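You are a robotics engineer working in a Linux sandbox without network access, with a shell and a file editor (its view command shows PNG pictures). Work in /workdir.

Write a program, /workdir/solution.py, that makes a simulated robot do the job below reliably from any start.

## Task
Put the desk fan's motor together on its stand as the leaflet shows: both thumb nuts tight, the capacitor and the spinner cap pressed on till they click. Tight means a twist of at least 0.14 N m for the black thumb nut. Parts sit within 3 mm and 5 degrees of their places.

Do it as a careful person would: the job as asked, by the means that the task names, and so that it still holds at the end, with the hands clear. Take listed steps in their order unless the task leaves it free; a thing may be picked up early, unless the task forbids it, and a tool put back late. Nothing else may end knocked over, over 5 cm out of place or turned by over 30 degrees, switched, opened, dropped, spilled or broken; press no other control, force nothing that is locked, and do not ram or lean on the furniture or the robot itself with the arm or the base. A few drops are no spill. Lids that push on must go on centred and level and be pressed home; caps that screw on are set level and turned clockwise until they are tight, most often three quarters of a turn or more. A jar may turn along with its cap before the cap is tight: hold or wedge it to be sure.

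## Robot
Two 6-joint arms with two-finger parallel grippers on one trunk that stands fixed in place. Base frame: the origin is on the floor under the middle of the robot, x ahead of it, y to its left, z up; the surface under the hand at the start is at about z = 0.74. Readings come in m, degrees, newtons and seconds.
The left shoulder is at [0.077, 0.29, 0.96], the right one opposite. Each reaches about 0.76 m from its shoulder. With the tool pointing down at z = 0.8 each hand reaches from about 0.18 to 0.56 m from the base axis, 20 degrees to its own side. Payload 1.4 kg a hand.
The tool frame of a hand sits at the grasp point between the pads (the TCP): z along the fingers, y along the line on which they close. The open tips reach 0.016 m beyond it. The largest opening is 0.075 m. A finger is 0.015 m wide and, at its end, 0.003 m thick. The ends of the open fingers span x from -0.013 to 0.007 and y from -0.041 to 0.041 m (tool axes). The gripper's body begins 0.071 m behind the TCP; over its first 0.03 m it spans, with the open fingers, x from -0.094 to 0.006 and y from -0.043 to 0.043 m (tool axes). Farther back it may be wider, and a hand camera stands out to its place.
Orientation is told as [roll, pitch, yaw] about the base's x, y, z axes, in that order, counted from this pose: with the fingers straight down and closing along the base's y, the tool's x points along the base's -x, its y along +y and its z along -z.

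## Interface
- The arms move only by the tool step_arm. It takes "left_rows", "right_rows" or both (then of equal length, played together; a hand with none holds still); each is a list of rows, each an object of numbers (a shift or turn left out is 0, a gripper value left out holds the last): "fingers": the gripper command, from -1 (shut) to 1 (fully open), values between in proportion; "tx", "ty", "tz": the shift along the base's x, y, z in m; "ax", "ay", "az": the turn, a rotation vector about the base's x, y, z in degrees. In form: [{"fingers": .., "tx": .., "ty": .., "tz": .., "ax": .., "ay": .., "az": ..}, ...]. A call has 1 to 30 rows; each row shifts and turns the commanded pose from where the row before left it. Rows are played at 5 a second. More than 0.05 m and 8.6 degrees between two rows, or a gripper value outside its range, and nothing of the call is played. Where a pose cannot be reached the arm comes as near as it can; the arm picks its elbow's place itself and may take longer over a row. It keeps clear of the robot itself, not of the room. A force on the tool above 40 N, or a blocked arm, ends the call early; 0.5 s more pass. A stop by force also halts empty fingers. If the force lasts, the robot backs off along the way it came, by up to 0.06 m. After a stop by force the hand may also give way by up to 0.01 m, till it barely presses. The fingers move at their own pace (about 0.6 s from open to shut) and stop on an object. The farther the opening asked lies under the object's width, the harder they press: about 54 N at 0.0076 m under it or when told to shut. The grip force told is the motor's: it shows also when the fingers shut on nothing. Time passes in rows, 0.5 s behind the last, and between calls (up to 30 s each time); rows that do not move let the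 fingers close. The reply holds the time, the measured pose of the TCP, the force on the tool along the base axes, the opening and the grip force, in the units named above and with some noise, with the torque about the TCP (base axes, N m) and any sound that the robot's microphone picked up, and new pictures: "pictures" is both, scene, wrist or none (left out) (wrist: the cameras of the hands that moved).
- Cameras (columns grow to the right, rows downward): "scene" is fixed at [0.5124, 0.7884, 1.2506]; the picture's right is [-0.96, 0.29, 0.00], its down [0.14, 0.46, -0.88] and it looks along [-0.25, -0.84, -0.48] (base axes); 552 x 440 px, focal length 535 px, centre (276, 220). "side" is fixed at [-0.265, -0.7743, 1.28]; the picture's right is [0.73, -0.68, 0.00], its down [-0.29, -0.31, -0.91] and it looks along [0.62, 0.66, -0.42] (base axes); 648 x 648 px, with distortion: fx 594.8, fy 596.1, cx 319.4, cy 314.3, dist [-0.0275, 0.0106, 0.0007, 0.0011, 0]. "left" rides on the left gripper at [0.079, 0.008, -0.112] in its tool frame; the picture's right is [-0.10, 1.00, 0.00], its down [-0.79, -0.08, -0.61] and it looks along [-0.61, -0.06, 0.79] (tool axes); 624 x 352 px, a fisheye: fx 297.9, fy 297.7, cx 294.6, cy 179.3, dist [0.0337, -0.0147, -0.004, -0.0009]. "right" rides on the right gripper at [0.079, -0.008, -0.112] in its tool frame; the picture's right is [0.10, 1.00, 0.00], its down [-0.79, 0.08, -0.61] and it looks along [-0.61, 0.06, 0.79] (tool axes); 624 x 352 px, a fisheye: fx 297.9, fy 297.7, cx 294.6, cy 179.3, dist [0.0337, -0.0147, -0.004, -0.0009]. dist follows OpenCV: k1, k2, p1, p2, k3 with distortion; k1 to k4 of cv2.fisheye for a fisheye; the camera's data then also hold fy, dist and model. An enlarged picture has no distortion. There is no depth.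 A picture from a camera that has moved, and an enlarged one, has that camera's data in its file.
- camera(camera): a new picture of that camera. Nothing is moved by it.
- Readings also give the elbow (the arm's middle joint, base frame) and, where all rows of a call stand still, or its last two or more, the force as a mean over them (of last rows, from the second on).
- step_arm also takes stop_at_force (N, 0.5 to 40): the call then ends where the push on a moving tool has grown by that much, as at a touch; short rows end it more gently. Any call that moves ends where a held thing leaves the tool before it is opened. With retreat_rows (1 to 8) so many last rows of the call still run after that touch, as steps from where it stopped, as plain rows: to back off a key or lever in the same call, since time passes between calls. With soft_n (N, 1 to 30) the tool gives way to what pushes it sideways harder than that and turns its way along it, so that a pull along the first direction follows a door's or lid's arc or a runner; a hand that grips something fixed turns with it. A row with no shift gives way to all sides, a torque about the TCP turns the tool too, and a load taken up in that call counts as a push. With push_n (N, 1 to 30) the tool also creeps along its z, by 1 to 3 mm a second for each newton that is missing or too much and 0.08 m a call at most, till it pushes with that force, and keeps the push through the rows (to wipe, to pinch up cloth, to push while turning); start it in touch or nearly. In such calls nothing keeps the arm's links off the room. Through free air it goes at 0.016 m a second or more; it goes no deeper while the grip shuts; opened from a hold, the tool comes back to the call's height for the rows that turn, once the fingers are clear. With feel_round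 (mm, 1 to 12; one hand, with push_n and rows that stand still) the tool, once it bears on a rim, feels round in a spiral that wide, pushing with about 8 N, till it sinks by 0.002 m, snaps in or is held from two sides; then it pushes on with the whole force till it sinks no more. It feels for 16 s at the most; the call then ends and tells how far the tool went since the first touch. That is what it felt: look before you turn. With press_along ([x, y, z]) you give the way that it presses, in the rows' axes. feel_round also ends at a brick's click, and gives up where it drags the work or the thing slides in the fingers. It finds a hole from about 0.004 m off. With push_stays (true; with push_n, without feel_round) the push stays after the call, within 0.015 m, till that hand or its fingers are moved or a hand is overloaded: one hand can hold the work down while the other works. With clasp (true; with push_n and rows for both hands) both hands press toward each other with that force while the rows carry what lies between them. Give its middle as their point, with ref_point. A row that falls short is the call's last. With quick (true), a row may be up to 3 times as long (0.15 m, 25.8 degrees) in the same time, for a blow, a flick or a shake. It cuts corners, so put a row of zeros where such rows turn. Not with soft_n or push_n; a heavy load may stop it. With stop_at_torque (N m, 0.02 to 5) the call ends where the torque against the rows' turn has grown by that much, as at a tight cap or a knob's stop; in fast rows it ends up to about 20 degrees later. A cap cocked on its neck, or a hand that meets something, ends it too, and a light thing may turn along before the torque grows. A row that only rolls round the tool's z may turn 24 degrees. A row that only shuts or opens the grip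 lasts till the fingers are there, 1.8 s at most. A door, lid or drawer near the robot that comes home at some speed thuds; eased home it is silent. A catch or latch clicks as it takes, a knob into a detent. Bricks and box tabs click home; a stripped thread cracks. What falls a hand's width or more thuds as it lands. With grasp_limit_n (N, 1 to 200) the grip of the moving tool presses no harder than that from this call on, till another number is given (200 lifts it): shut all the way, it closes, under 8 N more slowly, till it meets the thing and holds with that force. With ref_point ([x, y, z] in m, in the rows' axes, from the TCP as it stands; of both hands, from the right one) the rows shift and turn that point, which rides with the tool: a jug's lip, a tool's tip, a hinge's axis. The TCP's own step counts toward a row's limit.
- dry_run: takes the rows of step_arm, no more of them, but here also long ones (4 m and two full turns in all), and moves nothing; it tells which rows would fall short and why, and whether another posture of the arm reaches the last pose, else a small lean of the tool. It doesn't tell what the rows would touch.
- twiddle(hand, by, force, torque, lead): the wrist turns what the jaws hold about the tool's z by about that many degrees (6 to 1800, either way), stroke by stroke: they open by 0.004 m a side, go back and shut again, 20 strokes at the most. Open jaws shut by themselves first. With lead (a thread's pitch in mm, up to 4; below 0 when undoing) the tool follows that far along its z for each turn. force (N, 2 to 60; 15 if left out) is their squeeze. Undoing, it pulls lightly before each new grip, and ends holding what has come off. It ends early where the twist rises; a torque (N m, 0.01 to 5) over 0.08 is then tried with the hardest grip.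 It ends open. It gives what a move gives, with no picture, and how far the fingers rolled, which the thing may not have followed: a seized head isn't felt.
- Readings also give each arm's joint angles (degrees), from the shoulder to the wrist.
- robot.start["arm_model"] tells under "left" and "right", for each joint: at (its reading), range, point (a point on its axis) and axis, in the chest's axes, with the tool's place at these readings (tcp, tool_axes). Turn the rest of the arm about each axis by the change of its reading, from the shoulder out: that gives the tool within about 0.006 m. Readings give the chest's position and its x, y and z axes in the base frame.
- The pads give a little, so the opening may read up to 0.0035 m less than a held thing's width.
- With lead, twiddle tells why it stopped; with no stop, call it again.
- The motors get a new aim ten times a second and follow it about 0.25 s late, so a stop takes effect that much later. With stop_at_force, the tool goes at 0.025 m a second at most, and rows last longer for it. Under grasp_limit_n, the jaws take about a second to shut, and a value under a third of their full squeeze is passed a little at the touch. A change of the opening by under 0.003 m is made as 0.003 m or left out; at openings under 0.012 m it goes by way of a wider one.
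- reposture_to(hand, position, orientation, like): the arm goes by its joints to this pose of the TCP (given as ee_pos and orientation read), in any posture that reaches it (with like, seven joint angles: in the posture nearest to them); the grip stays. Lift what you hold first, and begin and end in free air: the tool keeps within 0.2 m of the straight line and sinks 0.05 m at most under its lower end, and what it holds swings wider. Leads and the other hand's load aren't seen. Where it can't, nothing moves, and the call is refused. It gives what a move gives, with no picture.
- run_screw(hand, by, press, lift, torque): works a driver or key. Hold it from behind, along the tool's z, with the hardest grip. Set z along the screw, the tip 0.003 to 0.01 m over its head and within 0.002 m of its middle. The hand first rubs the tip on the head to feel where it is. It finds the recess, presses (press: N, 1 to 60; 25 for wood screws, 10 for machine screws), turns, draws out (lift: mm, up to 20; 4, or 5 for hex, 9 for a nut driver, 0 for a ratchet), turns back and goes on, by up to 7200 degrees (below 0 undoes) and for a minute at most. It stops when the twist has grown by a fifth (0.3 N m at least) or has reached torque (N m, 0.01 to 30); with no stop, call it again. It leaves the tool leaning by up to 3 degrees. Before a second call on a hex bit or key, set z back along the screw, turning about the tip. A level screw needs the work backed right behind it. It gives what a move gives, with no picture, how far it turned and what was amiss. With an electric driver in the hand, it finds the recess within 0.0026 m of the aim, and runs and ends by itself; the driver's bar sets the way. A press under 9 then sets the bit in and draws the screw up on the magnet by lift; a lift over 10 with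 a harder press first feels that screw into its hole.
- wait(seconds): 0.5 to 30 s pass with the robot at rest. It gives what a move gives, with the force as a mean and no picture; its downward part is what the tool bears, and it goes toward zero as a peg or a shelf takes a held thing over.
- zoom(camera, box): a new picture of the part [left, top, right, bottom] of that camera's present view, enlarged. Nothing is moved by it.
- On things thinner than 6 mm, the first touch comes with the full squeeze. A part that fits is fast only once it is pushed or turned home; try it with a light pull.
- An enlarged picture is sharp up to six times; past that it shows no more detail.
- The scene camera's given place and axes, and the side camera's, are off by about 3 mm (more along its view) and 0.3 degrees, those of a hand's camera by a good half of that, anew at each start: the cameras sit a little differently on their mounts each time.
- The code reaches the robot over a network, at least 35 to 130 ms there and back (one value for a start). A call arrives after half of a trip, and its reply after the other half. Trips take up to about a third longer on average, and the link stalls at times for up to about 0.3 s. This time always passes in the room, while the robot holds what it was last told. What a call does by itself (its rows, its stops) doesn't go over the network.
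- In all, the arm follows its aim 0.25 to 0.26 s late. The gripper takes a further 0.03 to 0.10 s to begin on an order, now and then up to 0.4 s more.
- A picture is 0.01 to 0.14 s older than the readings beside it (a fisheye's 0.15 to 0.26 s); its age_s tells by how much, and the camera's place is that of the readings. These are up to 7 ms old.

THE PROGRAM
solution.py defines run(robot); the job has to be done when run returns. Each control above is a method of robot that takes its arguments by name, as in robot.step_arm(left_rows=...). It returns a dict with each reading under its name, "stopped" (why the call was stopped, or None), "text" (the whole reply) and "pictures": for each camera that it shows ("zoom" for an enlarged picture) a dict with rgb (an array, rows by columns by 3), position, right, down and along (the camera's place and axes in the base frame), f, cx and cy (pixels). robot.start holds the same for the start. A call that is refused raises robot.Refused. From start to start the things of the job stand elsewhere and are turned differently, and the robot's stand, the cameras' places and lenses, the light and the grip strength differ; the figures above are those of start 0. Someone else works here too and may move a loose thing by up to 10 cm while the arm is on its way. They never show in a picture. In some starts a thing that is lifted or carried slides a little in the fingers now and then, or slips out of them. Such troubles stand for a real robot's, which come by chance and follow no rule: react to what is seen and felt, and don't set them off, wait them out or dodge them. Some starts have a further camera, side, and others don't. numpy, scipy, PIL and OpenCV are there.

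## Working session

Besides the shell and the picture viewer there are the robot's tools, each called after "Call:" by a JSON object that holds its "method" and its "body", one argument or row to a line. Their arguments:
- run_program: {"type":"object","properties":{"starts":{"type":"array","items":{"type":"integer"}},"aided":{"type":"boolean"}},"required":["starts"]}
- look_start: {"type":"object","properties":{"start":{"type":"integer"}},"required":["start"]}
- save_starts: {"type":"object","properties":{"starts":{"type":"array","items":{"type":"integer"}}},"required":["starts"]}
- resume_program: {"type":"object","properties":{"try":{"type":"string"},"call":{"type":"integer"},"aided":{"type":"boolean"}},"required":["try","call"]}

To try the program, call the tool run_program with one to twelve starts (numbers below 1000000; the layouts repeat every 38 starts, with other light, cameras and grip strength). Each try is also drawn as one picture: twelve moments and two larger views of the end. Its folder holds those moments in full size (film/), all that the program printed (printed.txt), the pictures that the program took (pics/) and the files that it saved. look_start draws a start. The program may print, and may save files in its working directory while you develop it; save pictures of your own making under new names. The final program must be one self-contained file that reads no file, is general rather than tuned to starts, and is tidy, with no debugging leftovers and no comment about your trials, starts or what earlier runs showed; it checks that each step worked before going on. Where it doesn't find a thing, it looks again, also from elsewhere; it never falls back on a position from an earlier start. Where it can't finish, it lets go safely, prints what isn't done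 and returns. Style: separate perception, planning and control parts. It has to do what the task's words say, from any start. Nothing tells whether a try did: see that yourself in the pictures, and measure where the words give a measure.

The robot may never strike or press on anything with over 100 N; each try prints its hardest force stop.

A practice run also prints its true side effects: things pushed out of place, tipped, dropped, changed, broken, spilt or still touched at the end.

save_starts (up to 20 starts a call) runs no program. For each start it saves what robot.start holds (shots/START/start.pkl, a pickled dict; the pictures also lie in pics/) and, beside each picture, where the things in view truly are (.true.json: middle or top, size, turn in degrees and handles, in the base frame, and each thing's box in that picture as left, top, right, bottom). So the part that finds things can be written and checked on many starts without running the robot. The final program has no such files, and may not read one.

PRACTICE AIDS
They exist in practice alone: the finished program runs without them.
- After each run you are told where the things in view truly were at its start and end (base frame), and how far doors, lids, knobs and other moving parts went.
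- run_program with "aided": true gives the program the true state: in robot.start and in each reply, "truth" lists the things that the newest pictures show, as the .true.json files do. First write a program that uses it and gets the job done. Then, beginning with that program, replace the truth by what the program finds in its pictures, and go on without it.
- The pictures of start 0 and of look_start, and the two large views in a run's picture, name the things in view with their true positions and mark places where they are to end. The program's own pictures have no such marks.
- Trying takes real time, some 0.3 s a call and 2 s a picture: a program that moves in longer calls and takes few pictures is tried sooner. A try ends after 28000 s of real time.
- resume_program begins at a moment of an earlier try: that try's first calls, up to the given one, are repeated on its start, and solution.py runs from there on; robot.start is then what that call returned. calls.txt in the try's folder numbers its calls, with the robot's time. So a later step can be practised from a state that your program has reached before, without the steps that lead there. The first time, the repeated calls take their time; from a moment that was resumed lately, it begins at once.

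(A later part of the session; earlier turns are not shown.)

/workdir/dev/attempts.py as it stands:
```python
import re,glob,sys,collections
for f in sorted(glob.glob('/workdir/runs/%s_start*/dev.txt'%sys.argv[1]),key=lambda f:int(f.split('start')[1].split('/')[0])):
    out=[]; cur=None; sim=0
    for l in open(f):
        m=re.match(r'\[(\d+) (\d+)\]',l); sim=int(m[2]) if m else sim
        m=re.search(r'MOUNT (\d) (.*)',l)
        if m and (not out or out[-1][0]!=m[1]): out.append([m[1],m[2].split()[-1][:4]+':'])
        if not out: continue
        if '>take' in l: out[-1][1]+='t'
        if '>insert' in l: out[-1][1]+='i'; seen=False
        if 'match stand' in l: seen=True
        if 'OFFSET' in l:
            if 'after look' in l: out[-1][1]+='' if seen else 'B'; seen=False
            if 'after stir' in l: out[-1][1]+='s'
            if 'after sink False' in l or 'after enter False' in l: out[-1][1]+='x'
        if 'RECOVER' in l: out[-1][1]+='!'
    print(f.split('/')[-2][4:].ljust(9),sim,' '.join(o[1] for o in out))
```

Call:
{"method": "run_program", "body": {
  "starts": [423,424,428,430,431,432,433,434,435,436,437,442]
}}

```text
start 423: the program ran to its end; ended at 1705 s after 1008 calls; force stops 0; side effects: none; picture: runs/041_start423/film.png
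truly, at the start (base frame, m): blue motor stand middle [0.393, 0.109, 0.783], turned -33.0 degrees; bronze bush middle [0.372, 0.245, 0.747], turned -179.0 degrees; wound stator middle [0.249, -0.102, 0.762], turned 71.0 degrees; rotor with its shaft middle [0.456, 0.329, 0.804], turned -90.0 degrees; red fibre collar middle [0.352, 0.327, 0.753], turned -172.0 degrees; front motor shell middle [0.21, -0.293, 0.755], turned 89.0 degrees; teal fan blade middle [0.429, -0.26, 0.761], turned 80.0 degrees; black thumb nut middle [0.359, 0.408, 0.749], turned 126.0 degrees; black thumb nut middle [0.28, 0.323, 0.754], turned -91.0 degrees; yellow run capacitor middle [0.3, 0.275, 0.755], turned -57.0 degrees; white spinner cap middle [0.365, 0.36, 0.758], turned 2.0 degrees; small fan parts board middle [0.361, 0.33, 0.752], turned -90.0 degrees; large fan parts board middle [0.36, -0.22, 0.744], turned -90.0 degrees; fan motor leaflet middle [0.648, -0.003, 0.873], turned -90.0 degrees; red t-shirt middle [0.641, 0.339, 0.772], its own corners (two of the hem, then the upper outer ends) [[0.637, 0.418, 0.741], [0.645, 0.346, 0.741], [0.543, 0.29, 0.741], [0.718, 0.394, 0.741]], the middle of its top edge [0.619, 0.255, 0.745], 20% lying open
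truly, at the end (base frame, m): blue motor stand middle [0.317, 0.057, 0.783], turned -31.0 degrees; bronze bush middle [0.307, 0.063, 0.766], turned -140.0 degrees; wound stator middle [0.306, 0.063, 0.786], turned 59.0 degrees; rotor with its shaft middle [0.307, 0.063, 0.814], turned -139.0 degrees; red fibre collar middle [0.307, 0.063, 0.8], turned 158.0 degrees; front motor shell middle [0.307, 0.063, 0.805], turned 59.0 degrees; teal fan blade middle [0.297, 0.066, 0.843], turned -164.0 degrees; black thumb nut middle [0.341, 0.072, 0.817], turned -44.0 degrees; black thumb nut middle [0.271, 0.055, 0.817], turned -144.0 degrees; yellow run capacitor middle [0.358, 0.031, 0.766], turned -31.0 degrees; white spinner cap middle [0.307, 0.063, 0.866], turned -51.0 degrees; small fan parts board middle [0.361, 0.33, 0.752], turned -90.0 degrees; large fan parts board middle [0.36, -0.22, 0.744], turned -90.0 degrees; mug middle [0.02, -0.61, 0.847], turned 110.0 degrees; red t-shirt middle [0.641, 0.339, 0.772], its own corners (two of the hem, then the upper outer ends) [[0.637, 0.418, 0.741], [0.645, 0.346, 0.741], [0.543, 0.29, 0.741], [0.718, 0.394, 0.741]], the middle of its top edge [0.619, 0.255, 0.745], 20% lying open
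truly, parts that move: light switch rocker turns from -7 (shut) to 7 (open) degrees: 7 at the start, 7 to 7 on the way, 7 at the end
FAULTS drop ['spinner cap', 'thumb nut', 'capacitor'] stand at ['capacitor']
Setback: FAULT: dropped the thumb nut
Setback: FAULT: dropped the capacitor
Setback: the stand is not where it was
Setback: FAULT: dropped the spinner cap
The motor is put together.
calls 1008 sim 1705.2 real 4332 cpu 429

start 424: the program ran to its end; ended at 1650 s after 952 calls; force stops 0; side effects: none; picture: runs/041_start424/film.png
truly, at the start (base frame, m): blue motor stand middle [0.404, -0.011, 0.783], turned 33.0 degrees; bronze bush middle [0.508, 0.298, 0.747], turned -86.0 degrees; wound stator middle [0.264, -0.193, 0.765], turned 164.0 degrees; rotor with its shaft middle [0.455, 0.325, 0.804], turned -90.0 degrees; red fibre collar middle [0.463, 0.386, 0.753], turned -12.0 degrees; front motor shell middle [0.223, -0.307, 0.755], turned -81.0 degrees; teal fan blade middle [0.421, -0.242, 0.761], turned 101.0 degrees; black thumb nut middle [0.34, 0.36, 0.754], turned 146.0 degrees; black thumb nut middle [0.298, 0.317, 0.754], turned -122.0 degrees; yellow run capacitor middle [0.205, 0.296, 0.751], turned 162.0 degrees; white spinner cap middle [0.281, 0.379, 0.758], turned 162.0 degrees; large fan parts board middle [0.36, -0.22, 0.744], turned -90.0 degrees; small fan parts board middle [0.36, 0.325, 0.752], turned -90.0 degrees; fan motor leaflet middle [0.644, 0.004, 0.873], turned -88.0 degrees
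truly, at the end (base frame, m): blue motor stand middle [0.385, 0.006, 0.783], turned 30.0 degrees; bronze bush middle [0.374, 0.0, 0.766], turned -148.0 degrees; wound stator middle [0.374, 0.0, 0.786], turned 120.0 degrees; rotor with its shaft middle [0.374, 0.0, 0.814], turned -133.0 degrees; red fibre collar middle [0.374, 0.0, 0.8], turned -118.0 degrees; front motor shell middle [0.374, 0.0, 0.805], turned 30.0 degrees; teal fan blade middle [0.368, 0.008, 0.843], turned 156.0 degrees; black thumb nut middle [0.383, 0.035, 0.817], turned 54.0 degrees; black thumb nut middle [0.365, -0.035, 0.817], turned 172.0 degrees; yellow run capacitor middle [0.426, 0.03, 0.767], turned -150.0 degrees; white spinner cap middle [0.374, 0.0, 0.866], turned 101.0 degrees; small fan parts board middle [0.361, 0.325, 0.752], turned -90.0 degrees; large fan parts board middle [0.36, -0.22, 0.744], turned -90.0 degrees; mug middle [0.02, -0.61, 0.847], turned 110.0 degrees; red t-shirt middle [0.641, 0.339, 0.772], its own corners (two of the hem, then the upper outer ends) [[0.637, 0.418, 0.741], [0.645, 0.346, 0.741], [0.543, 0.291, 0.741], [0.718, 0.394, 0.741]], the middle of its top edge [0.619, 0.255, 0.745], 20% lying open
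truly, parts that move: light switch rocker turns from -7 (shut) to 7 (open) degrees: 7 at the start, 7 to 7 on the way, 7 at the end
FAULTS drop ['fan blade', 'thumb nut', 'capacitor'] stand at ['shell']
Setback: no clear way
Setback: no clear way
Setback: the arm was stopped
Setback: FAULT: dropped the thumb nut
Setback: FAULT: dropped the capacitor
Setback: FAULT: dropped the fan blade
The motor is put together.
calls 952 sim 1649.8 real 4462 cpu 444

start 428: the program ran to its end; ended at 1780 s after 906 calls; force stops 0; side effects: none; picture: runs/041_start428/film.png
truly, at the start (base frame, m): blue motor stand middle [0.498, -0.052, 0.783], turned -21.0 degrees; bronze bush middle [0.494, 0.256, 0.756], turned -88.0 degrees; wound stator middle [0.434, -0.201, 0.762], turned -13.0 degrees; rotor with its shaft middle [0.56, 0.222, 0.804], turned -88.0 degrees; red fibre collar middle [0.56, 0.18, 0.753], turned 119.0 degrees; front motor shell middle [0.327, -0.451, 0.755], turned -42.0 degrees; teal fan blade middle [0.48, -0.422, 0.761], turned -89.0 degrees; black thumb nut middle [0.424, 0.3, 0.746], turned -152.0 degrees; black thumb nut middle [0.432, 0.182, 0.754], turned -88.0 degrees; yellow run capacitor middle [0.309, 0.192, 0.747], turned 35.0 degrees; white spinner cap middle [0.352, 0.255, 0.758], turned -9.0 degrees; large fan parts board middle [0.444, -0.316, 0.744], turned -89.0 degrees; small fan parts board middle [0.465, 0.219, 0.752], turned -88.0 degrees
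truly, at the end (base frame, m): blue motor stand middle [0.408, 0.012, 0.783], turned -6.0 degrees; bronze bush middle [0.396, 0.013, 0.766], turned -172.0 degrees; wound stator middle [0.396, 0.014, 0.786], turned -6.0 degrees; rotor with its shaft middle [0.396, 0.013, 0.814], turned 162.0 degrees; red fibre collar middle [0.396, 0.013, 0.8], turned 92.0 degrees; front motor shell middle [0.397, 0.013, 0.805], turned -6.0 degrees; teal fan blade middle [0.403, 0.006, 0.843], turned -10.0 degrees; black thumb nut middle [0.368, -0.009, 0.817], turned -180.0 degrees; black thumb nut middle [0.424, 0.036, 0.817], turned -137.0 degrees; yellow run capacitor middle [0.455, 0.007, 0.767], turned 174.0 degrees; white spinner cap middle [0.396, 0.013, 0.866], turned -92.0 degrees; large fan parts board middle [0.444, -0.316, 0.744], turned -89.0 degrees; mug middle [0.12, -0.71, 0.847], turned 110.0 degrees; small fan parts board middle [0.467, 0.218, 0.752], turned -88.0 degrees
truly, parts that move: light switch rocker turns from -7 (shut) to 7 (open) degrees: 7 at the start, 7 to 7 on the way, 7 at the end
FAULTS drop ['fan blade', 'rotor', 'thumb nut'] stand at ['spinner cap']
Setback: FAULT: dropped the rotor
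Setback: it has shifted in the fingers
Setback: FAULT: dropped the thumb nut
Setback: FAULT: dropped the fan blade
Setback: the stand is not where it was
Setback: the stand is not to be found
The motor is put together.
calls 906 sim 1780.1 real 4507 cpu 603

start 430: the program ran to its end; ended at 1276 s after 678 calls; force stops 0; side effects: none; picture: runs/041_start430/film.png
truly, at the start (base frame, m): blue motor stand middle [0.38, 0.087, 0.783], turned 176.0 degrees; bronze bush middle [0.36, 0.221, 0.756], turned -60.0 degrees; wound stator middle [0.272, -0.237, 0.765], turned -112.0 degrees; rotor with its shaft middle [0.461, 0.268, 0.804], turned -94.0 degrees; red fibre collar middle [0.439, 0.318, 0.753], turned 8.0 degrees; front motor shell middle [0.281, -0.375, 0.758], turned -78.0 degrees; teal fan blade middle [0.433, -0.312, 0.761], turned -178.0 degrees; black thumb nut middle [0.209, 0.35, 0.746], turned -40.0 degrees; black thumb nut middle [0.218, 0.237, 0.746], turned 84.0 degrees; yellow run capacitor middle [0.268, 0.256, 0.755], turned -20.0 degrees; white spinner cap middle [0.3, 0.337, 0.758], turned -94.0 degrees; small fan parts board middle [0.366, 0.274, 0.752], turned -94.0 degrees; large fan parts board middle [0.371, -0.307, 0.744], turned -92.0 degrees; red t-shirt middle [0.641, 0.289, 0.772], its own corners (two of the hem, then the upper outer ends) [[0.637, 0.368, 0.741], [0.645, 0.296, 0.741], [0.543, 0.24, 0.741], [0.718, 0.344, 0.741]], the middle of its top edge [0.619, 0.205, 0.745], 20% lying open; fan motor leaflet middle [0.637, -0.063, 0.873], turned -89.0 degrees; light switch rocker middle [0.733, 0.2, 1.193], turned to 7.0 degrees (shut -7.0, open 7.0)
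truly, at the end (base frame, m): blue motor stand middle [0.343, 0.038, 0.783], turned 149.0 degrees; bronze bush middle [0.354, 0.031, 0.766], turned -78.0 degrees; wound stator middle [0.354, 0.032, 0.786], turned -121.0 degrees; rotor with its shaft middle [0.354, 0.031, 0.814], turned -141.0 degrees; red fibre collar middle [0.353, 0.031, 0.8], turned -36.0 degrees; front motor shell middle [0.354, 0.031, 0.805], turned -31.0 degrees; teal fan blade middle [0.345, 0.035, 0.843], turned -174.0 degrees; black thumb nut middle [0.388, 0.04, 0.817], turned -62.0 degrees; black thumb nut middle [0.319, 0.022, 0.817], turned 28.0 degrees; yellow run capacitor middle [0.301, 0.062, 0.766], turned 149.0 degrees; white spinner cap middle [0.354, 0.031, 0.866], turned -142.0 degrees; large fan parts board middle [0.371, -0.307, 0.744], turned -92.0 degrees; small fan parts board middle [0.366, 0.274, 0.752], turned -94.0 degrees; mug middle [0.02, -0.66, 0.847], turned 110.0 degrees; red t-shirt middle [0.641, 0.289, 0.772], its own corners (two of the hem, then the upper outer ends) [[0.637, 0.368, 0.741], [0.645, 0.296, 0.741], [0.543, 0.24, 0.741], [0.718, 0.344, 0.741]], the middle of its top edge [0.619, 0.205, 0.745], 20% lying open
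truly, parts that move: light switch rocker turns from -7 (shut) to 7 (open) degrees: 7 at the start, 7 to 7 on the way, 7 at the end
FAULTS drop ['collar', 'shell', 'capacitor'] stand at ['thumb nut']
Setback: FAULT: dropped the collar
Setback: FAULT: dropped the shell
Setback: the stand is not where it was
Setback: FAULT: dropped the capacitor
The motor is put together.
calls 678 sim 1276.4 real 3500 cpu 391

start 431: the program ran to its end; ended at 2855 s after 867 calls; force stops 0; side effects: none; picture: runs/041_start431/film.png
truly, at the start (base frame, m): blue motor stand middle [0.536, -0.018, 0.783], turned -119.0 degrees; bronze bush middle [0.635, 0.325, 0.756], turned -70.0 degrees; wound stator middle [0.422, -0.205, 0.765], turned 73.0 degrees; rotor with its shaft middle [0.61, 0.273, 0.804], turned -90.0 degrees; red fibre collar middle [0.631, 0.214, 0.753], turned -124.0 degrees; front motor shell middle [0.371, -0.293, 0.755], turned 176.0 degrees; teal fan blade middle [0.56, -0.316, 0.761], turned -98.0 degrees; black thumb nut middle [0.48, 0.309, 0.754], turned -90.0 degrees; black thumb nut middle [0.48, 0.237, 0.754], turned -90.0 degrees; yellow run capacitor middle [0.386, 0.242, 0.755], turned -170.0 degrees; white spinner cap middle [0.432, 0.341, 0.758], turned -84.0 degrees; large fan parts board middle [0.516, -0.302, 0.744], turned -98.0 degrees; small fan parts board middle [0.515, 0.273, 0.752], turned -90.0 degrees
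truly, at the end (base frame, m): blue motor stand middle [0.431, 0.022, 0.783], turned -89.0 degrees; bronze bush middle [0.432, 0.035, 0.766], turned 119.0 degrees; wound stator middle [0.43, 0.034, 0.786], turned 91.0 degrees; rotor with its shaft middle [0.553, 0.275, 0.761], turned -86.0 degrees; red fibre collar middle [0.631, 0.214, 0.753], turned -124.0 degrees; front motor shell middle [0.371, -0.293, 0.755], turned 176.0 degrees; teal fan blade middle [0.56, -0.316, 0.761], turned -98.0 degrees; black thumb nut middle [0.48, 0.309, 0.754], turned -90.0 degrees; black thumb nut middle [0.48, 0.237, 0.754], turned -90.0 degrees; yellow run capacitor middle [0.386, 0.242, 0.755], turned -170.0 degrees; white spinner cap middle [0.432, 0.341, 0.758], turned -84.0 degrees; mug middle [0.17, -0.66, 0.847], turned 110.0 degrees; small fan parts board middle [0.515, 0.273, 0.752], turned -90.0 degrees; large fan parts board middle [0.516, -0.302, 0.744], turned -98.0 degrees; insulating tape middle [-0.03, -0.62, 0.809], turned 90.0 degrees; green water bowl middle [0.08, -0.78, 0.828], turned 90.0 degrees
FAULTS drop ['shell', 'rotor', 'capacitor'] stand at ['fan blade']
Setback: the bush does not go on
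Setback: FAULT: dropped the rotor
Setback: the rotor is not to be found
Setback: the rotor is not to be found
Setback: the rotor is not to be found
Setback: the rotor is not to be found
Setback: the rotor is not to be found
Setback: the rotor is not to be found
Setback: the rotor is not to be found
Setback: the rotor is not to be found
Setback: the rotor is not to be found
Not done: rotor, collar, shell, thumb nut, thumb nut, capacitor, fan blade, spinner cap
calls 867 sim 2854.5 real 6274 cpu 1863

start 432: the program ran to its end; ended at 1265 s after 633 calls; force stops 0; side effects: none; picture: runs/041_start432/film.png
truly, at the start (base frame, m): blue motor stand middle [0.432, -0.079, 0.783], turned -130.0 degrees; bronze bush middle [0.473, 0.279, 0.756], turned 75.0 degrees; wound stator middle [0.318, -0.273, 0.765], turned 12.0 degrees; rotor with its shaft middle [0.505, 0.225, 0.804], turned -90.0 degrees; red fibre collar middle [0.281, 0.146, 0.745], turned -150.0 degrees; front motor shell middle [0.326, -0.405, 0.758], turned -88.0 degrees; teal fan blade middle [0.47, -0.324, 0.761], turned 78.0 degrees; black thumb nut middle [0.353, 0.257, 0.754], turned -15.0 degrees; black thumb nut middle [0.373, 0.217, 0.754], turned 31.0 degrees; yellow run capacitor middle [0.29, 0.208, 0.755], turned 153.0 degrees; white spinner cap middle [0.366, 0.306, 0.754], turned -6.0 degrees; large fan parts board middle [0.424, -0.351, 0.744], turned -88.0 degrees; small fan parts board middle [0.41, 0.225, 0.752], turned -90.0 degrees; fan motor leaflet middle [0.699, -0.108, 0.873], turned -90.0 degrees
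truly, at the end (base frame, m): blue motor stand middle [0.323, 0.002, 0.783], turned -99.0 degrees; bronze bush middle [0.326, 0.015, 0.766], turned 22.0 degrees; wound stator middle [0.325, 0.015, 0.786], turned 80.0 degrees; rotor with its shaft middle [0.326, 0.015, 0.814], turned -129.0 degrees; red fibre collar middle [0.325, 0.015, 0.8], turned 113.0 degrees; front motor shell middle [0.325, 0.015, 0.805], turned -9.0 degrees; teal fan blade middle [0.318, 0.021, 0.843], turned 176.0 degrees; black thumb nut middle [0.305, 0.044, 0.817], turned -89.0 degrees; black thumb nut middle [0.346, -0.015, 0.817], turned -40.0 degrees; yellow run capacitor middle [0.316, -0.045, 0.767], turned 81.0 degrees; white spinner cap middle [0.325, 0.015, 0.866], turned -124.0 degrees; large fan parts board middle [0.424, -0.351, 0.744], turned -88.0 degrees; small fan parts board middle [0.416, 0.224, 0.752], turned -89.0 degrees; mug middle [0.07, -0.71, 0.847], turned 110.0 degrees
truly, parts that move: light switch rocker turns from -7 (shut) to 7 (open) degrees: 7 at the start, 7 to 7 on the way, 7 at the end
FAULTS drop ['shell', 'thumb nut', 'rotor'] stand at ['fan blade']
Setback: FAULT: dropped the rotor
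Setback: something is in the way
Setback: FAULT: dropped the shell
Setback: FAULT: dropped the thumb nut
Setback: the arm was stopped
Setback: the stand is not where it was
The motor is put together.
calls 633 sim 1265.0 real 3306 cpu 399

start 433: the program ran to its end; ended at 1405 s after 807 calls; force stops 0; side effects: none; picture: runs/041_start433/film.png
truly, at the start (base frame, m): blue motor stand middle [0.475, -0.154, 0.783], turned -18.0 degrees; bronze bush middle [0.48, 0.259, 0.747], turned 0.0 degrees; wound stator middle [0.323, -0.338, 0.765], turned -93.0 degrees; rotor with its shaft middle [0.505, 0.175, 0.804], turned -90.0 degrees; red fibre collar middle [0.517, 0.222, 0.753], turned 32.0 degrees; front motor shell middle [0.293, -0.445, 0.758], turned 82.0 degrees; teal fan blade middle [0.468, -0.483, 0.761], turned -40.0 degrees; black thumb nut middle [0.344, 0.253, 0.748], turned -97.0 degrees; black thumb nut middle [0.341, 0.141, 0.754], turned -172.0 degrees; yellow run capacitor middle [0.295, 0.168, 0.755], turned 24.0 degrees; white spinner cap middle [0.256, 0.236, 0.75], turned 87.0 degrees; large fan parts board middle [0.42, -0.393, 0.744], turned -93.0 degrees; small fan parts board middle [0.41, 0.175, 0.752], turned -90.0 degrees; fan motor leaflet middle [0.693, -0.164, 0.873], turned -90.0 degrees
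truly, at the end (base frame, m): blue motor stand middle [0.353, -0.013, 0.783], turned -18.0 degrees; bronze bush middle [0.342, -0.009, 0.766], turned 162.0 degrees; wound stator middle [0.342, -0.01, 0.786], turned -18.0 degrees; rotor with its shaft middle [0.342, -0.009, 0.814], turned -158.0 degrees; red fibre collar middle [0.342, -0.009, 0.8], turned -15.0 degrees; front motor shell middle [0.342, -0.009, 0.805], turned 162.0 degrees; teal fan blade middle [0.351, -0.005, 0.843], turned 59.0 degrees; black thumb nut middle [0.374, 0.008, 0.817], turned 105.0 degrees; black thumb nut middle [0.309, -0.025, 0.817], turned 126.0 degrees; yellow run capacitor middle [0.398, -0.027, 0.767], turned 162.0 degrees; white spinner cap middle [0.342, -0.009, 0.866], turned 107.0 degrees; large fan parts board middle [0.42, -0.393, 0.744], turned -93.0 degrees; small fan parts board middle [0.412, 0.174, 0.752], turned -90.0 degrees; mug middle [0.07, -0.76, 0.847], turned 110.0 degrees
truly, parts that move: light switch rocker turns from -7 (shut) to 7 (open) degrees: 7 at the start, 7 to 7 on the way, 7 at the end
FAULTS drop ['spinner cap', 'thumb nut', 'fan blade'] stand at ['collar']
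Setback: something is in the way
Setback: the stand is not where it was
Setback: FAULT: dropped the thumb nut
Setback: FAULT: dropped the fan blade
Setback: FAULT: dropped the spinner cap
The motor is put together.
calls 807 sim 1405.4 real 3616 cpu 370

start 434: the program ran to its end; ended at 1588 s after 786 calls; force stops 0; side effects: none; picture: runs/041_start434/film.png
truly, at the start (base frame, m): blue motor stand middle [0.493, -0.084, 0.783], turned 114.0 degrees; bronze bush middle [0.603, 0.196, 0.748], turned -149.0 degrees; wound stator middle [0.363, -0.305, 0.765], turned 86.0 degrees; rotor with its shaft middle [0.555, 0.175, 0.804], turned -90.0 degrees; red fibre collar middle [0.587, 0.113, 0.753], turned -48.0 degrees; front motor shell middle [0.337, -0.479, 0.755], turned 175.0 degrees; teal fan blade middle [0.494, -0.36, 0.761], turned 6.0 degrees; black thumb nut middle [0.435, 0.254, 0.748], turned -126.0 degrees; black thumb nut middle [0.317, 0.15, 0.748], turned 168.0 degrees; yellow run capacitor middle [0.403, 0.115, 0.755], turned -124.0 degrees; white spinner cap middle [0.343, 0.24, 0.758], turned -58.0 degrees; large fan parts board middle [0.442, -0.383, 0.744], turned -96.0 degrees; small fan parts board middle [0.46, 0.175, 0.752], turned -90.0 degrees; fan motor leaflet middle [0.732, -0.173, 0.873], turned -94.0 degrees
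truly, at the end (base frame, m): blue motor stand middle [0.372, -0.02, 0.783], turned 87.0 degrees; bronze bush middle [0.37, -0.032, 0.766], turned 131.0 degrees; wound stator middle [0.37, -0.033, 0.786], turned 177.0 degrees; rotor with its shaft middle [0.371, -0.032, 0.814], turned -45.0 degrees; red fibre collar middle [0.37, -0.032, 0.8], turned -44.0 degrees; front motor shell middle [0.371, -0.032, 0.805], turned -3.0 degrees; teal fan blade middle [0.371, -0.023, 0.843], turned 123.0 degrees; black thumb nut middle [0.347, -0.006, 0.817], turned 57.0 degrees; black thumb nut middle [0.395, -0.059, 0.817], turned -15.0 degrees; yellow run capacitor middle [0.375, 0.028, 0.767], turned -94.0 degrees; white spinner cap middle [0.371, -0.032, 0.866], turned -98.0 degrees; large fan parts board middle [0.442, -0.383, 0.744], turned -96.0 degrees; mug middle [0.12, -0.76, 0.847], turned 110.0 degrees; small fan parts board middle [0.459, 0.174, 0.752], turned -90.0 degrees
FAULTS drop ['fan blade', 'shell', 'stator'] stand at ['bush']
Setback: the stand is not where it was
Setback: FAULT: dropped the stator
Setback: FAULT: dropped the shell
Setback: FAULT: dropped the fan blade
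The motor is put together.
calls 786 sim 1587.6 real 4097 cpu 426

start 435: the program ran to its end; ended at 1738 s after 1028 calls; force stops 0; side effects: none; picture: runs/041_start435/film.png
truly, at the start (base frame, m): blue motor stand middle [0.444, 0.091, 0.783], turned 78.0 degrees; bronze bush middle [0.262, 0.31, 0.748], turned -148.0 degrees; wound stator middle [0.287, -0.181, 0.765], turned -10.0 degrees; rotor with its shaft middle [0.505, 0.275, 0.804], turned -90.0 degrees; red fibre collar middle [0.498, 0.211, 0.753], turned 46.0 degrees; front motor shell middle [0.305, -0.36, 0.756], turned -81.0 degrees; teal fan blade middle [0.473, -0.242, 0.761], turned 159.0 degrees; black thumb nut middle [0.387, 0.356, 0.746], turned 27.0 degrees; black thumb nut middle [0.375, 0.239, 0.754], turned -90.0 degrees; yellow run capacitor middle [0.26, 0.214, 0.751], turned -171.0 degrees; white spinner cap middle [0.328, 0.337, 0.758], turned -17.0 degrees; small fan parts board middle [0.41, 0.275, 0.752], turned -90.0 degrees; large fan parts board middle [0.405, -0.274, 0.744], turned -94.0 degrees; fan motor leaflet middle [0.696, -0.055, 0.873], turned -91.0 degrees; red t-shirt middle [0.691, 0.289, 0.772], its own corners (two of the hem, then the upper outer ends) [[0.687, 0.368, 0.741], [0.695, 0.296, 0.741], [0.593, 0.24, 0.741], [0.768, 0.344, 0.741]], the middle of its top edge [0.669, 0.205, 0.745], 20% lying open
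truly, at the end (base frame, m): blue motor stand middle [0.343, 0.033, 0.783], turned 78.0 degrees; bronze bush middle [0.34, 0.021, 0.766], turned 167.0 degrees; wound stator middle [0.339, 0.02, 0.786], turned 78.0 degrees; rotor with its shaft middle [0.34, 0.021, 0.814], turned -129.0 degrees; red fibre collar middle [0.34, 0.021, 0.801], turned 13.0 degrees; front motor shell middle [0.34, 0.021, 0.805], turned 78.0 degrees; teal fan blade middle [0.331, 0.025, 0.843], turned -176.0 degrees; black thumb nut middle [0.36, -0.01, 0.817], turned -164.0 degrees; black thumb nut middle [0.321, 0.051, 0.817], turned -167.0 degrees; yellow run capacitor middle [0.353, 0.08, 0.766], turned -103.0 degrees; white spinner cap middle [0.34, 0.021, 0.867], turned -71.0 degrees; small fan parts board middle [0.412, 0.275, 0.752], turned -90.0 degrees; large fan parts board middle [0.405, -0.274, 0.744], turned -94.0 degrees; mug middle [0.07, -0.66, 0.847], turned 110.0 degrees
FAULTS drop ['spinner cap', 'shell', 'stator'] stand at ['thumb nut']
Setback: FAULT: dropped the stator
Setback: FAULT: dropped the shell
Setback: the stand is not where it was
Setback: the arm was stopped
Setback: something is in the way
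Setback: FAULT: dropped the spinner cap
The motor is put together.
calls 1028 sim 1737.5 real 4619 cpu 437

start 436: the program ran to its end; ended at 1440 s after 806 calls; force stops 0; side effects: none; picture: runs/041_start436/film.png
truly, at the start (base frame, m): blue motor stand middle [0.512, 0.033, 0.783], turned -17.0 degrees; bronze bush middle [0.61, 0.301, 0.747], turned -93.0 degrees; wound stator middle [0.374, -0.116, 0.765], turned -73.0 degrees; rotor with its shaft middle [0.555, 0.325, 0.804], turned -90.0 degrees; red fibre collar middle [0.493, 0.247, 0.745], turned -143.0 degrees; front motor shell middle [0.335, -0.306, 0.755], turned -178.0 degrees; teal fan blade middle [0.457, -0.27, 0.761], turned -85.0 degrees; black thumb nut middle [0.368, 0.404, 0.748], turned -83.0 degrees; black thumb nut middle [0.405, 0.328, 0.754], turned 92.0 degrees; yellow run capacitor middle [0.414, 0.256, 0.755], turned -102.0 degrees; white spinner cap middle [0.467, 0.366, 0.758], turned -161.0 degrees; large fan parts board middle [0.475, -0.198, 0.744], turned -87.0 degrees; small fan parts board middle [0.46, 0.325, 0.752], turned -90.0 degrees
truly, at the end (base frame, m): blue motor stand middle [0.39, 0.029, 0.783], turned -2.0 degrees; bronze bush middle [0.379, 0.03, 0.766], turned 97.0 degrees; wound stator middle [0.377, 0.029, 0.786], turned -92.0 degrees; rotor with its shaft middle [0.379, 0.031, 0.814], turned 116.0 degrees; red fibre collar middle [0.378, 0.031, 0.8], turned -68.0 degrees; front motor shell middle [0.378, 0.03, 0.805], turned -2.0 degrees; teal fan blade middle [0.379, 0.021, 0.843], turned -56.0 degrees; black thumb nut middle [0.351, 0.005, 0.817], turned 115.0 degrees; black thumb nut middle [0.404, 0.054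, 0.817], turned 35.0 degrees; yellow run capacitor middle [0.437, 0.028, 0.767], turned 178.0 degrees; white spinner cap middle [0.379, 0.03, 0.866], turned -171.0 degrees; mug middle [0.12, -0.61, 0.847], turned 110.0 degrees; small fan parts board middle [0.46, 0.325, 0.752], turned -90.0 degrees; large fan parts board middle [0.475, -0.198, 0.744], turned -87.0 degrees; green water bowl middle [0.03, -0.73, 0.828], turned 90.0 degrees
FAULTS drop ['collar', 'spinner cap', 'bush'] stand at ['bush']
Setback: FAULT: dropped the bush
Setback: the stand is not where it was
Setback: something is in the way
Setback: FAULT: dropped the collar
Setback: the arm was stopped
Setback: FAULT: dropped the spinner cap
The motor is put together.
calls 806 sim 1440.3 real 3831 cpu 410

start 437: the program ran to its end; ended at 1529 s after 809 calls; force stops 0; side effects: none; picture: runs/041_start437/film.png
truly, at the start (base frame, m): blue motor stand middle [0.452, 0.072, 0.783], turned -176.0 degrees; bronze bush middle [0.559, 0.277, 0.747], turned 94.0 degrees; wound stator middle [0.31, -0.17, 0.765], turned -90.0 degrees; rotor with its shaft middle [0.505, 0.325, 0.804], turned -90.0 degrees; red fibre collar middle [0.493, 0.381, 0.753], turned -155.0 degrees; front motor shell middle [0.254, -0.31, 0.755], turned 70.0 degrees; teal fan blade middle [0.462, -0.194, 0.761], turned -73.0 degrees; black thumb nut middle [0.358, 0.391, 0.754], turned -46.0 degrees; black thumb nut middle [0.359, 0.288, 0.754], turned -107.0 degrees; yellow run capacitor middle [0.306, 0.26, 0.755], turned -89.0 degrees; white spinner cap middle [0.279, 0.369, 0.758], turned 147.0 degrees; small fan parts board middle [0.41, 0.325, 0.752], turned -90.0 degrees; large fan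 parts board middle [0.41, -0.22, 0.744], turned -90.0 degrees; red t-shirt middle [0.691, 0.339, 0.772], its own corners (two of the hem, then the upper outer ends) [[0.687, 0.418, 0.741], [0.695, 0.346, 0.741], [0.593, 0.29, 0.741], [0.768, 0.394, 0.741]], the middle of its top edge [0.669, 0.256, 0.745], 20% lying open; fan motor leaflet middle [0.699, -0.038, 0.873], turned -89.0 degrees
truly, at the end (base frame, m): blue motor stand middle [0.37, 0.016, 0.783], turned -148.0 degrees; bronze bush middle [0.381, 0.022, 0.766], turned 122.0 degrees; wound stator middle [0.381, 0.023, 0.786], turned -58.0 degrees; rotor with its shaft middle [0.381, 0.022, 0.814], turned -124.0 degrees; red fibre collar middle [0.381, 0.022, 0.8], turned -177.0 degrees; front motor shell middle [0.381, 0.022, 0.805], turned 32.0 degrees; teal fan blade middle [0.39, 0.021, 0.843], turned 28.0 degrees; black thumb nut middle [0.372, -0.012, 0.817], turned -160.0 degrees; black thumb nut middle [0.388, 0.058, 0.817], turned -161.0 degrees; yellow run capacitor middle [0.329, -0.009, 0.767], turned -148.0 degrees; white spinner cap middle [0.381, 0.022, 0.866], turned 75.0 degrees; small fan parts board middle [0.41, 0.325, 0.752], turned -90.0 degrees; mug middle [0.07, -0.61, 0.847], turned 110.0 degrees; large fan parts board middle [0.41, -0.22, 0.744], turned -90.0 degrees; green water bowl middle [-0.02, -0.73, 0.828], turned 90.0 degrees
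FAULTS drop ['shell', 'stator', 'thumb nut'] stand at ['capacitor']
Setback: no clear way
Setback: no clear way
Setback: no clear way
Setback: FAULT: dropped the stator
Setback: FAULT: dropped the shell
Setback: FAULT: dropped the thumb nut
Setback: the stand is not where it was
The motor is put together.
calls 809 sim 1528.6 real 4138 cpu 423

start 442: the program ran to its end; ended at 1397 s after 758 calls; force stops 0; side effects: none; picture: runs/041_start442/film.png
truly, at the start (base frame, m): blue motor stand middle [0.473, -0.02, 0.783], turned -123.0 degrees; bronze bush middle [0.423, 0.219, 0.756], turned -144.0 degrees; wound stator middle [0.317, -0.218, 0.763], turned 58.0 degrees; rotor with its shaft middle [0.505, 0.225, 0.804], turned -90.0 degrees; red fibre collar middle [0.488, 0.187, 0.753], turned 167.0 degrees; front motor shell middle [0.321, -0.374, 0.758], turned -123.0 degrees; teal fan blade middle [0.475, -0.36, 0.761], turned -180.0 degrees; black thumb nut middle [0.34, 0.305, 0.748], turned 149.0 degrees; black thumb nut middle [0.32, 0.197, 0.754], turned -21.0 degrees; yellow run capacitor middle [0.262, 0.178, 0.752], turned -180.0 degrees; white spinner cap middle [0.259, 0.299, 0.75], turned 173.0 degrees; large fan parts board middle [0.409, -0.338, 0.744], turned -97.0 degrees; small fan parts board middle [0.41, 0.225, 0.752], turned -90.0 degrees; fan motor leaflet middle [0.7, -0.098, 0.873], turned -89.0 degrees
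truly, at the end (base frame, m): blue motor stand middle [0.342, 0.01, 0.783], turned -108.0 degrees; bronze bush middle [0.346, 0.022, 0.766], turned -128.0 degrees; wound stator middle [0.344, 0.021, 0.786], turned 72.0 degrees; rotor with its shaft middle [0.346, 0.021, 0.814], turned -155.0 degrees; red fibre collar middle [0.346, 0.021, 0.8], turned 180.0 degrees; front motor shell middle [0.346, 0.021, 0.805], turned -18.0 degrees; teal fan blade middle [0.342, 0.012, 0.843], turned -82.0 degrees; black thumb nut middle [0.362, -0.011, 0.817], turned -26.0 degrees; black thumb nut middle [0.329, 0.054, 0.817], turned -102.0 degrees; yellow run capacitor middle [0.326, -0.036, 0.767], turned 72.0 degrees; white spinner cap middle [0.346, 0.021, 0.866], turned 169.0 degrees; large fan parts board middle [0.409, -0.338, 0.744], turned -97.0 degrees; small fan parts board middle [0.413, 0.224, 0.752], turned -90.0 degrees; mug middle [0.07, -0.71, 0.847], turned 110.0 degrees
FAULTS drop ['spinner cap', 'fan blade', 'capacitor'] stand at ['capacitor']
Setback: FAULT: dropped the capacitor
Setback: the stand is not where it was
Setback: FAULT: dropped the fan blade
Setback: FAULT: dropped the spinner cap
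The motor is put together.
calls 758 sim 1396.6 real 3494 cpu 369
```

```bash
cd /workdir; python3 dev/attempts.py 041; grep -H RECOVER runs/041_start*/dev.txt | grep -v "FAULT\|stand is not where\|rotor is not to" | sed 's/runs\/041_start//; s/\/dev.txt//' | cut -c1-150; sed -n '/FAULT drop/,$p' runs/041_start431/dev.txt | grep -E "sightings|identify|FOUND|RECOVER" | head -24 | cut -c1-170
```

```text
start423  1705 bush:ttissxssxs stat:ti roto:ti coll:tis shel:ti nut:tiss nut:t!tis capa:t!ttti!i blad:tiBssxBs cap:t!tis
start424  1650 bush:t!t!tttis stat:ti roto:ti coll:tis shel:tis nut:ti! nut:t!tissx capa:t!ttti blad:t!tis cap:ti
start428  1780 bush:tis stat:ti roto:t!i!ti coll:tis shel:tiss nut:tis nut:t!tis capa:tti blad:t!ti cap:ti!!i
start430  1276 bush:ti stat:tis roto:tis coll:t!tis shel:t!tissxssxssxsss nut:ti nut:ti!i capa:t!ttti blad:ti cap:ti
start431  2854 bush:tisssxsssxsssxssxssxssx!tis stat:tiss roto:t!!!!!!!!!!
start432  1265 bush:tis stat:ti roto:t!i coll:t!ti shel:t!tisss nut:t!tiss nut:ti capa:tti!ti blad:ti!i cap:tiss
start433  1405 bush:t!ttis stat:tis roto:tis coll:ti!is shel:tis nut:tis nut:t!ti capa:ttix blad:t!tis cap:t!tis
start434  1588 bush:ti!iss stat:tt!tis roto:tis coll:tiss shel:t!tisss nut:tis nut:tissxssxssssxssxssxs capa:tti blad:t!tis cap:tis
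start435  1738 bush:ti stat:t!ti roto:ti coll:tis shel:t!tis nut:ti nut:ti!i capa:tti!t!tttix blad:tissx cap:t!ti
start436  1440 bush:t!ttti!i stat:ti roto:t!ti coll:t!tis shel:t!tis nut:ti nut:tis capa:tti blad:tis cap:t!ti
start437  1529 bush:t!t!t!ttti stat:t!ti roto:tiss coll:tis shel:t!tissxs nut:t!ti nut:ti capa:tti!i blad:ti cap:ti
start442  1397 bush:tis stat:tis roto:ti coll:tis shel:tiss nut:ti nut:ti capa:t!ttti!i blad:t!tis cap:t!ti
424:[65 188] RECOVER Blocked('no clear way') travel < take < lift < fetch < mount < persist
424:[69 202] RECOVER Blocked('no clear way') travel < take < lift < fetch < mount < persist
424:[475 900] RECOVER Blocked('the arm was stopped') _send < play < run_down < run < screw < mount < persist
428:[183 516] RECOVER Unsure('it has shifted in the fingers') watch_load < look < run < insert < mount < persist
428:[866 1684] RECOVER Setback('the stand is not to be found') find < recover < persist
431:[143 351] RECOVER Unsure('the bush does not go on') insert < mount < persist
432:[149 318] RECOVER Blocked('something is in the way') take < lift < fetch < mount < persist
432:[516 1013] RECOVER Blocked('the arm was stopped') _send < play < travel < run < insert < mount < persist
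433:[65 163] RECOVER Blocked('something is in the way') take < lift < fetch < mount < persist
435:[849 1400] RECOVER Blocked('the arm was stopped') _send < play < travel < run < insert < mount < persist
435:[864 1431] RECOVER Blocked('something is in the way') take < lift < fetch < mount < persist
436:[175 369] RECOVER Blocked('something is in the way') take < lift < fetch < mount < persist
436:[258 537] RECOVER Blocked('the arm was stopped') _send < play < glide < rise < lift < fetch < mount < persist
437:[46 142] RECOVER Blocked('no clear way') travel < take < lift < fetch < mount < persist
437:[54 168] RECOVER Blocked('no clear way') travel < take < lift < fetch < mount < persist
437:[58 185] RECOVER Blocked('no clear way') travel < take < lift < fetch < mount < persist
[220 498] RECOVER Blocked('FAULT: dropped the rotor') lift < fetch < mount < persist
[225 503] sightings rotor [('0.53', [566.0, 288.0]), ('0.47', [678.0, -186.0]), ('0.40', [671.0, 177.0])]
[226 503] identify rotor score 0.00 share 0.00 tilt 0 [565.57 288.05 800.5 ] t 5.8
[227 503] identify rotor score 0.34 share 0.92 tilt 29 [671.5  185.75 789.26] t 5.5
[229 520] sightings rotor [('0.53', [567.0, 288.0]), ('0.33', [317.0, 245.0]), ('0.22', [680.0, -51.0])]
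[230 520] identify rotor score 0.00 share 0.00 tilt 0 [567.07 288.05 800.5 ] t 5.0
[231 520] identify rotor score 0.00 share 0.00 tilt 0 [316.57 244.55 800.5 ] t 5.1
[233 536] sightings rotor [('0.49', [570.0, 288.0]), ('0.37', [672.0, -156.0]), ('0.36', [666.0, 153.0])]
[234 536] identify rotor score 0.00 share 0.00 tilt 0 [570.07 288.05 800.5 ] t 4.2
[235 536] identify rotor score 0.00 share 0.00 tilt 0 [666.07 153.05 800.5 ] t 4.4
[237 550] sightings rotor [('0.54', [567.0, 288.0]), ('0.35', [314.0, 216.0]), ('0.22', [314.0, 273.0])]
[238 550] identify rotor score 0.00 share 0.00 tilt 0 [567.07 288.05 800.5 ] t 5.1
[239 550] identify rotor score 0.00 share 0.00 tilt 0 [313.57 216.05 800.5 ] t 4.9
[242 569] sightings rotor [('0.45', [672.0, -63.0]), ('0.44', [677.0, -202.0]), ('0.40', [675.0, -228.0])]
[243 569] identify rotor score 0.00 share 0.00 tilt 0 [672.07 -62.95 800.5 ] t 4.4
[244 569] identify rotor score 0.00 share 0.00 tilt 0 [ 676.57 -202.45  800.5 ] t 5.0
[245 569] identify rotor score 0.35 share 1.00 tilt 50 [ 663.63 -217.75  822.78] t 4.6
[248 591] sightings rotor [('0.43', [680.0, -174.0]), ('0.38', [674.0, -46.0]), ('0.38', [672.0, 177.0])]
[249 591] identify rotor score 0.00 share 0.00 tilt 0 [673.57 -46.45 800.5 ] t 4.9
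[250 591] identify rotor score 0.00 share 0.00 tilt 0 [672.07 177.05 800.5 ] t 4.6
[252 604] sightings rotor [('0.55', [572.0, 290.0]), ('0.47', [660.0, 140.0]), ('0.40', [453.0, 369.0])]
[253 604] identify rotor score 0.00 share 0.00 tilt 0 [571.57 289.55 800.5 ] t 5.8
[254 604] identify rotor score 0.39 share 0.89 tilt 40 [671.42 128.12 798.75] t 5.7
[255 604] identify rotor score 0.41 share 0.66 tilt 91 [447.19 346.31 793.45] t 5.5
```

```bash
cd /workdir && cat mk.sh && wc -l src/*.py && ls runs | tail -20
```

```text
#!/bin/bash
cd /workdir; rm -f solution.py
for f in src/*.py; do cat $f >> solution.py; printf '\n\n' >> solution.py; done
if [ -n "$1" ]; then cat dev/harness.py dev/$1.py >> solution.py; else truncate -s -2 solution.py; fi
python3 -m py_compile solution.py && rm -rf __pycache__ && wc -l solution.py
   145 src/00_head.py
   154 src/10_solid.py
   151 src/15_things.py
   203 src/20_fit.py
   106 src/25_find.py
   146 src/30_kin.py
   191 src/35_world.py
   268 src/40_eyes.py
   438 src/50_plan.py
   207 src/60_arm.py
   218 src/65_seat.py
   333 src/70_job.py
  2560 total
038_start391
038_start403
038_start408
038_start409
038_start416
039_start21
040_start21
040_start59
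041_start423
041_start424
041_start428
041_start430
041_start431
041_start432
041_start433
041_start434
041_start435
041_start436
041_start437
041_start442
```

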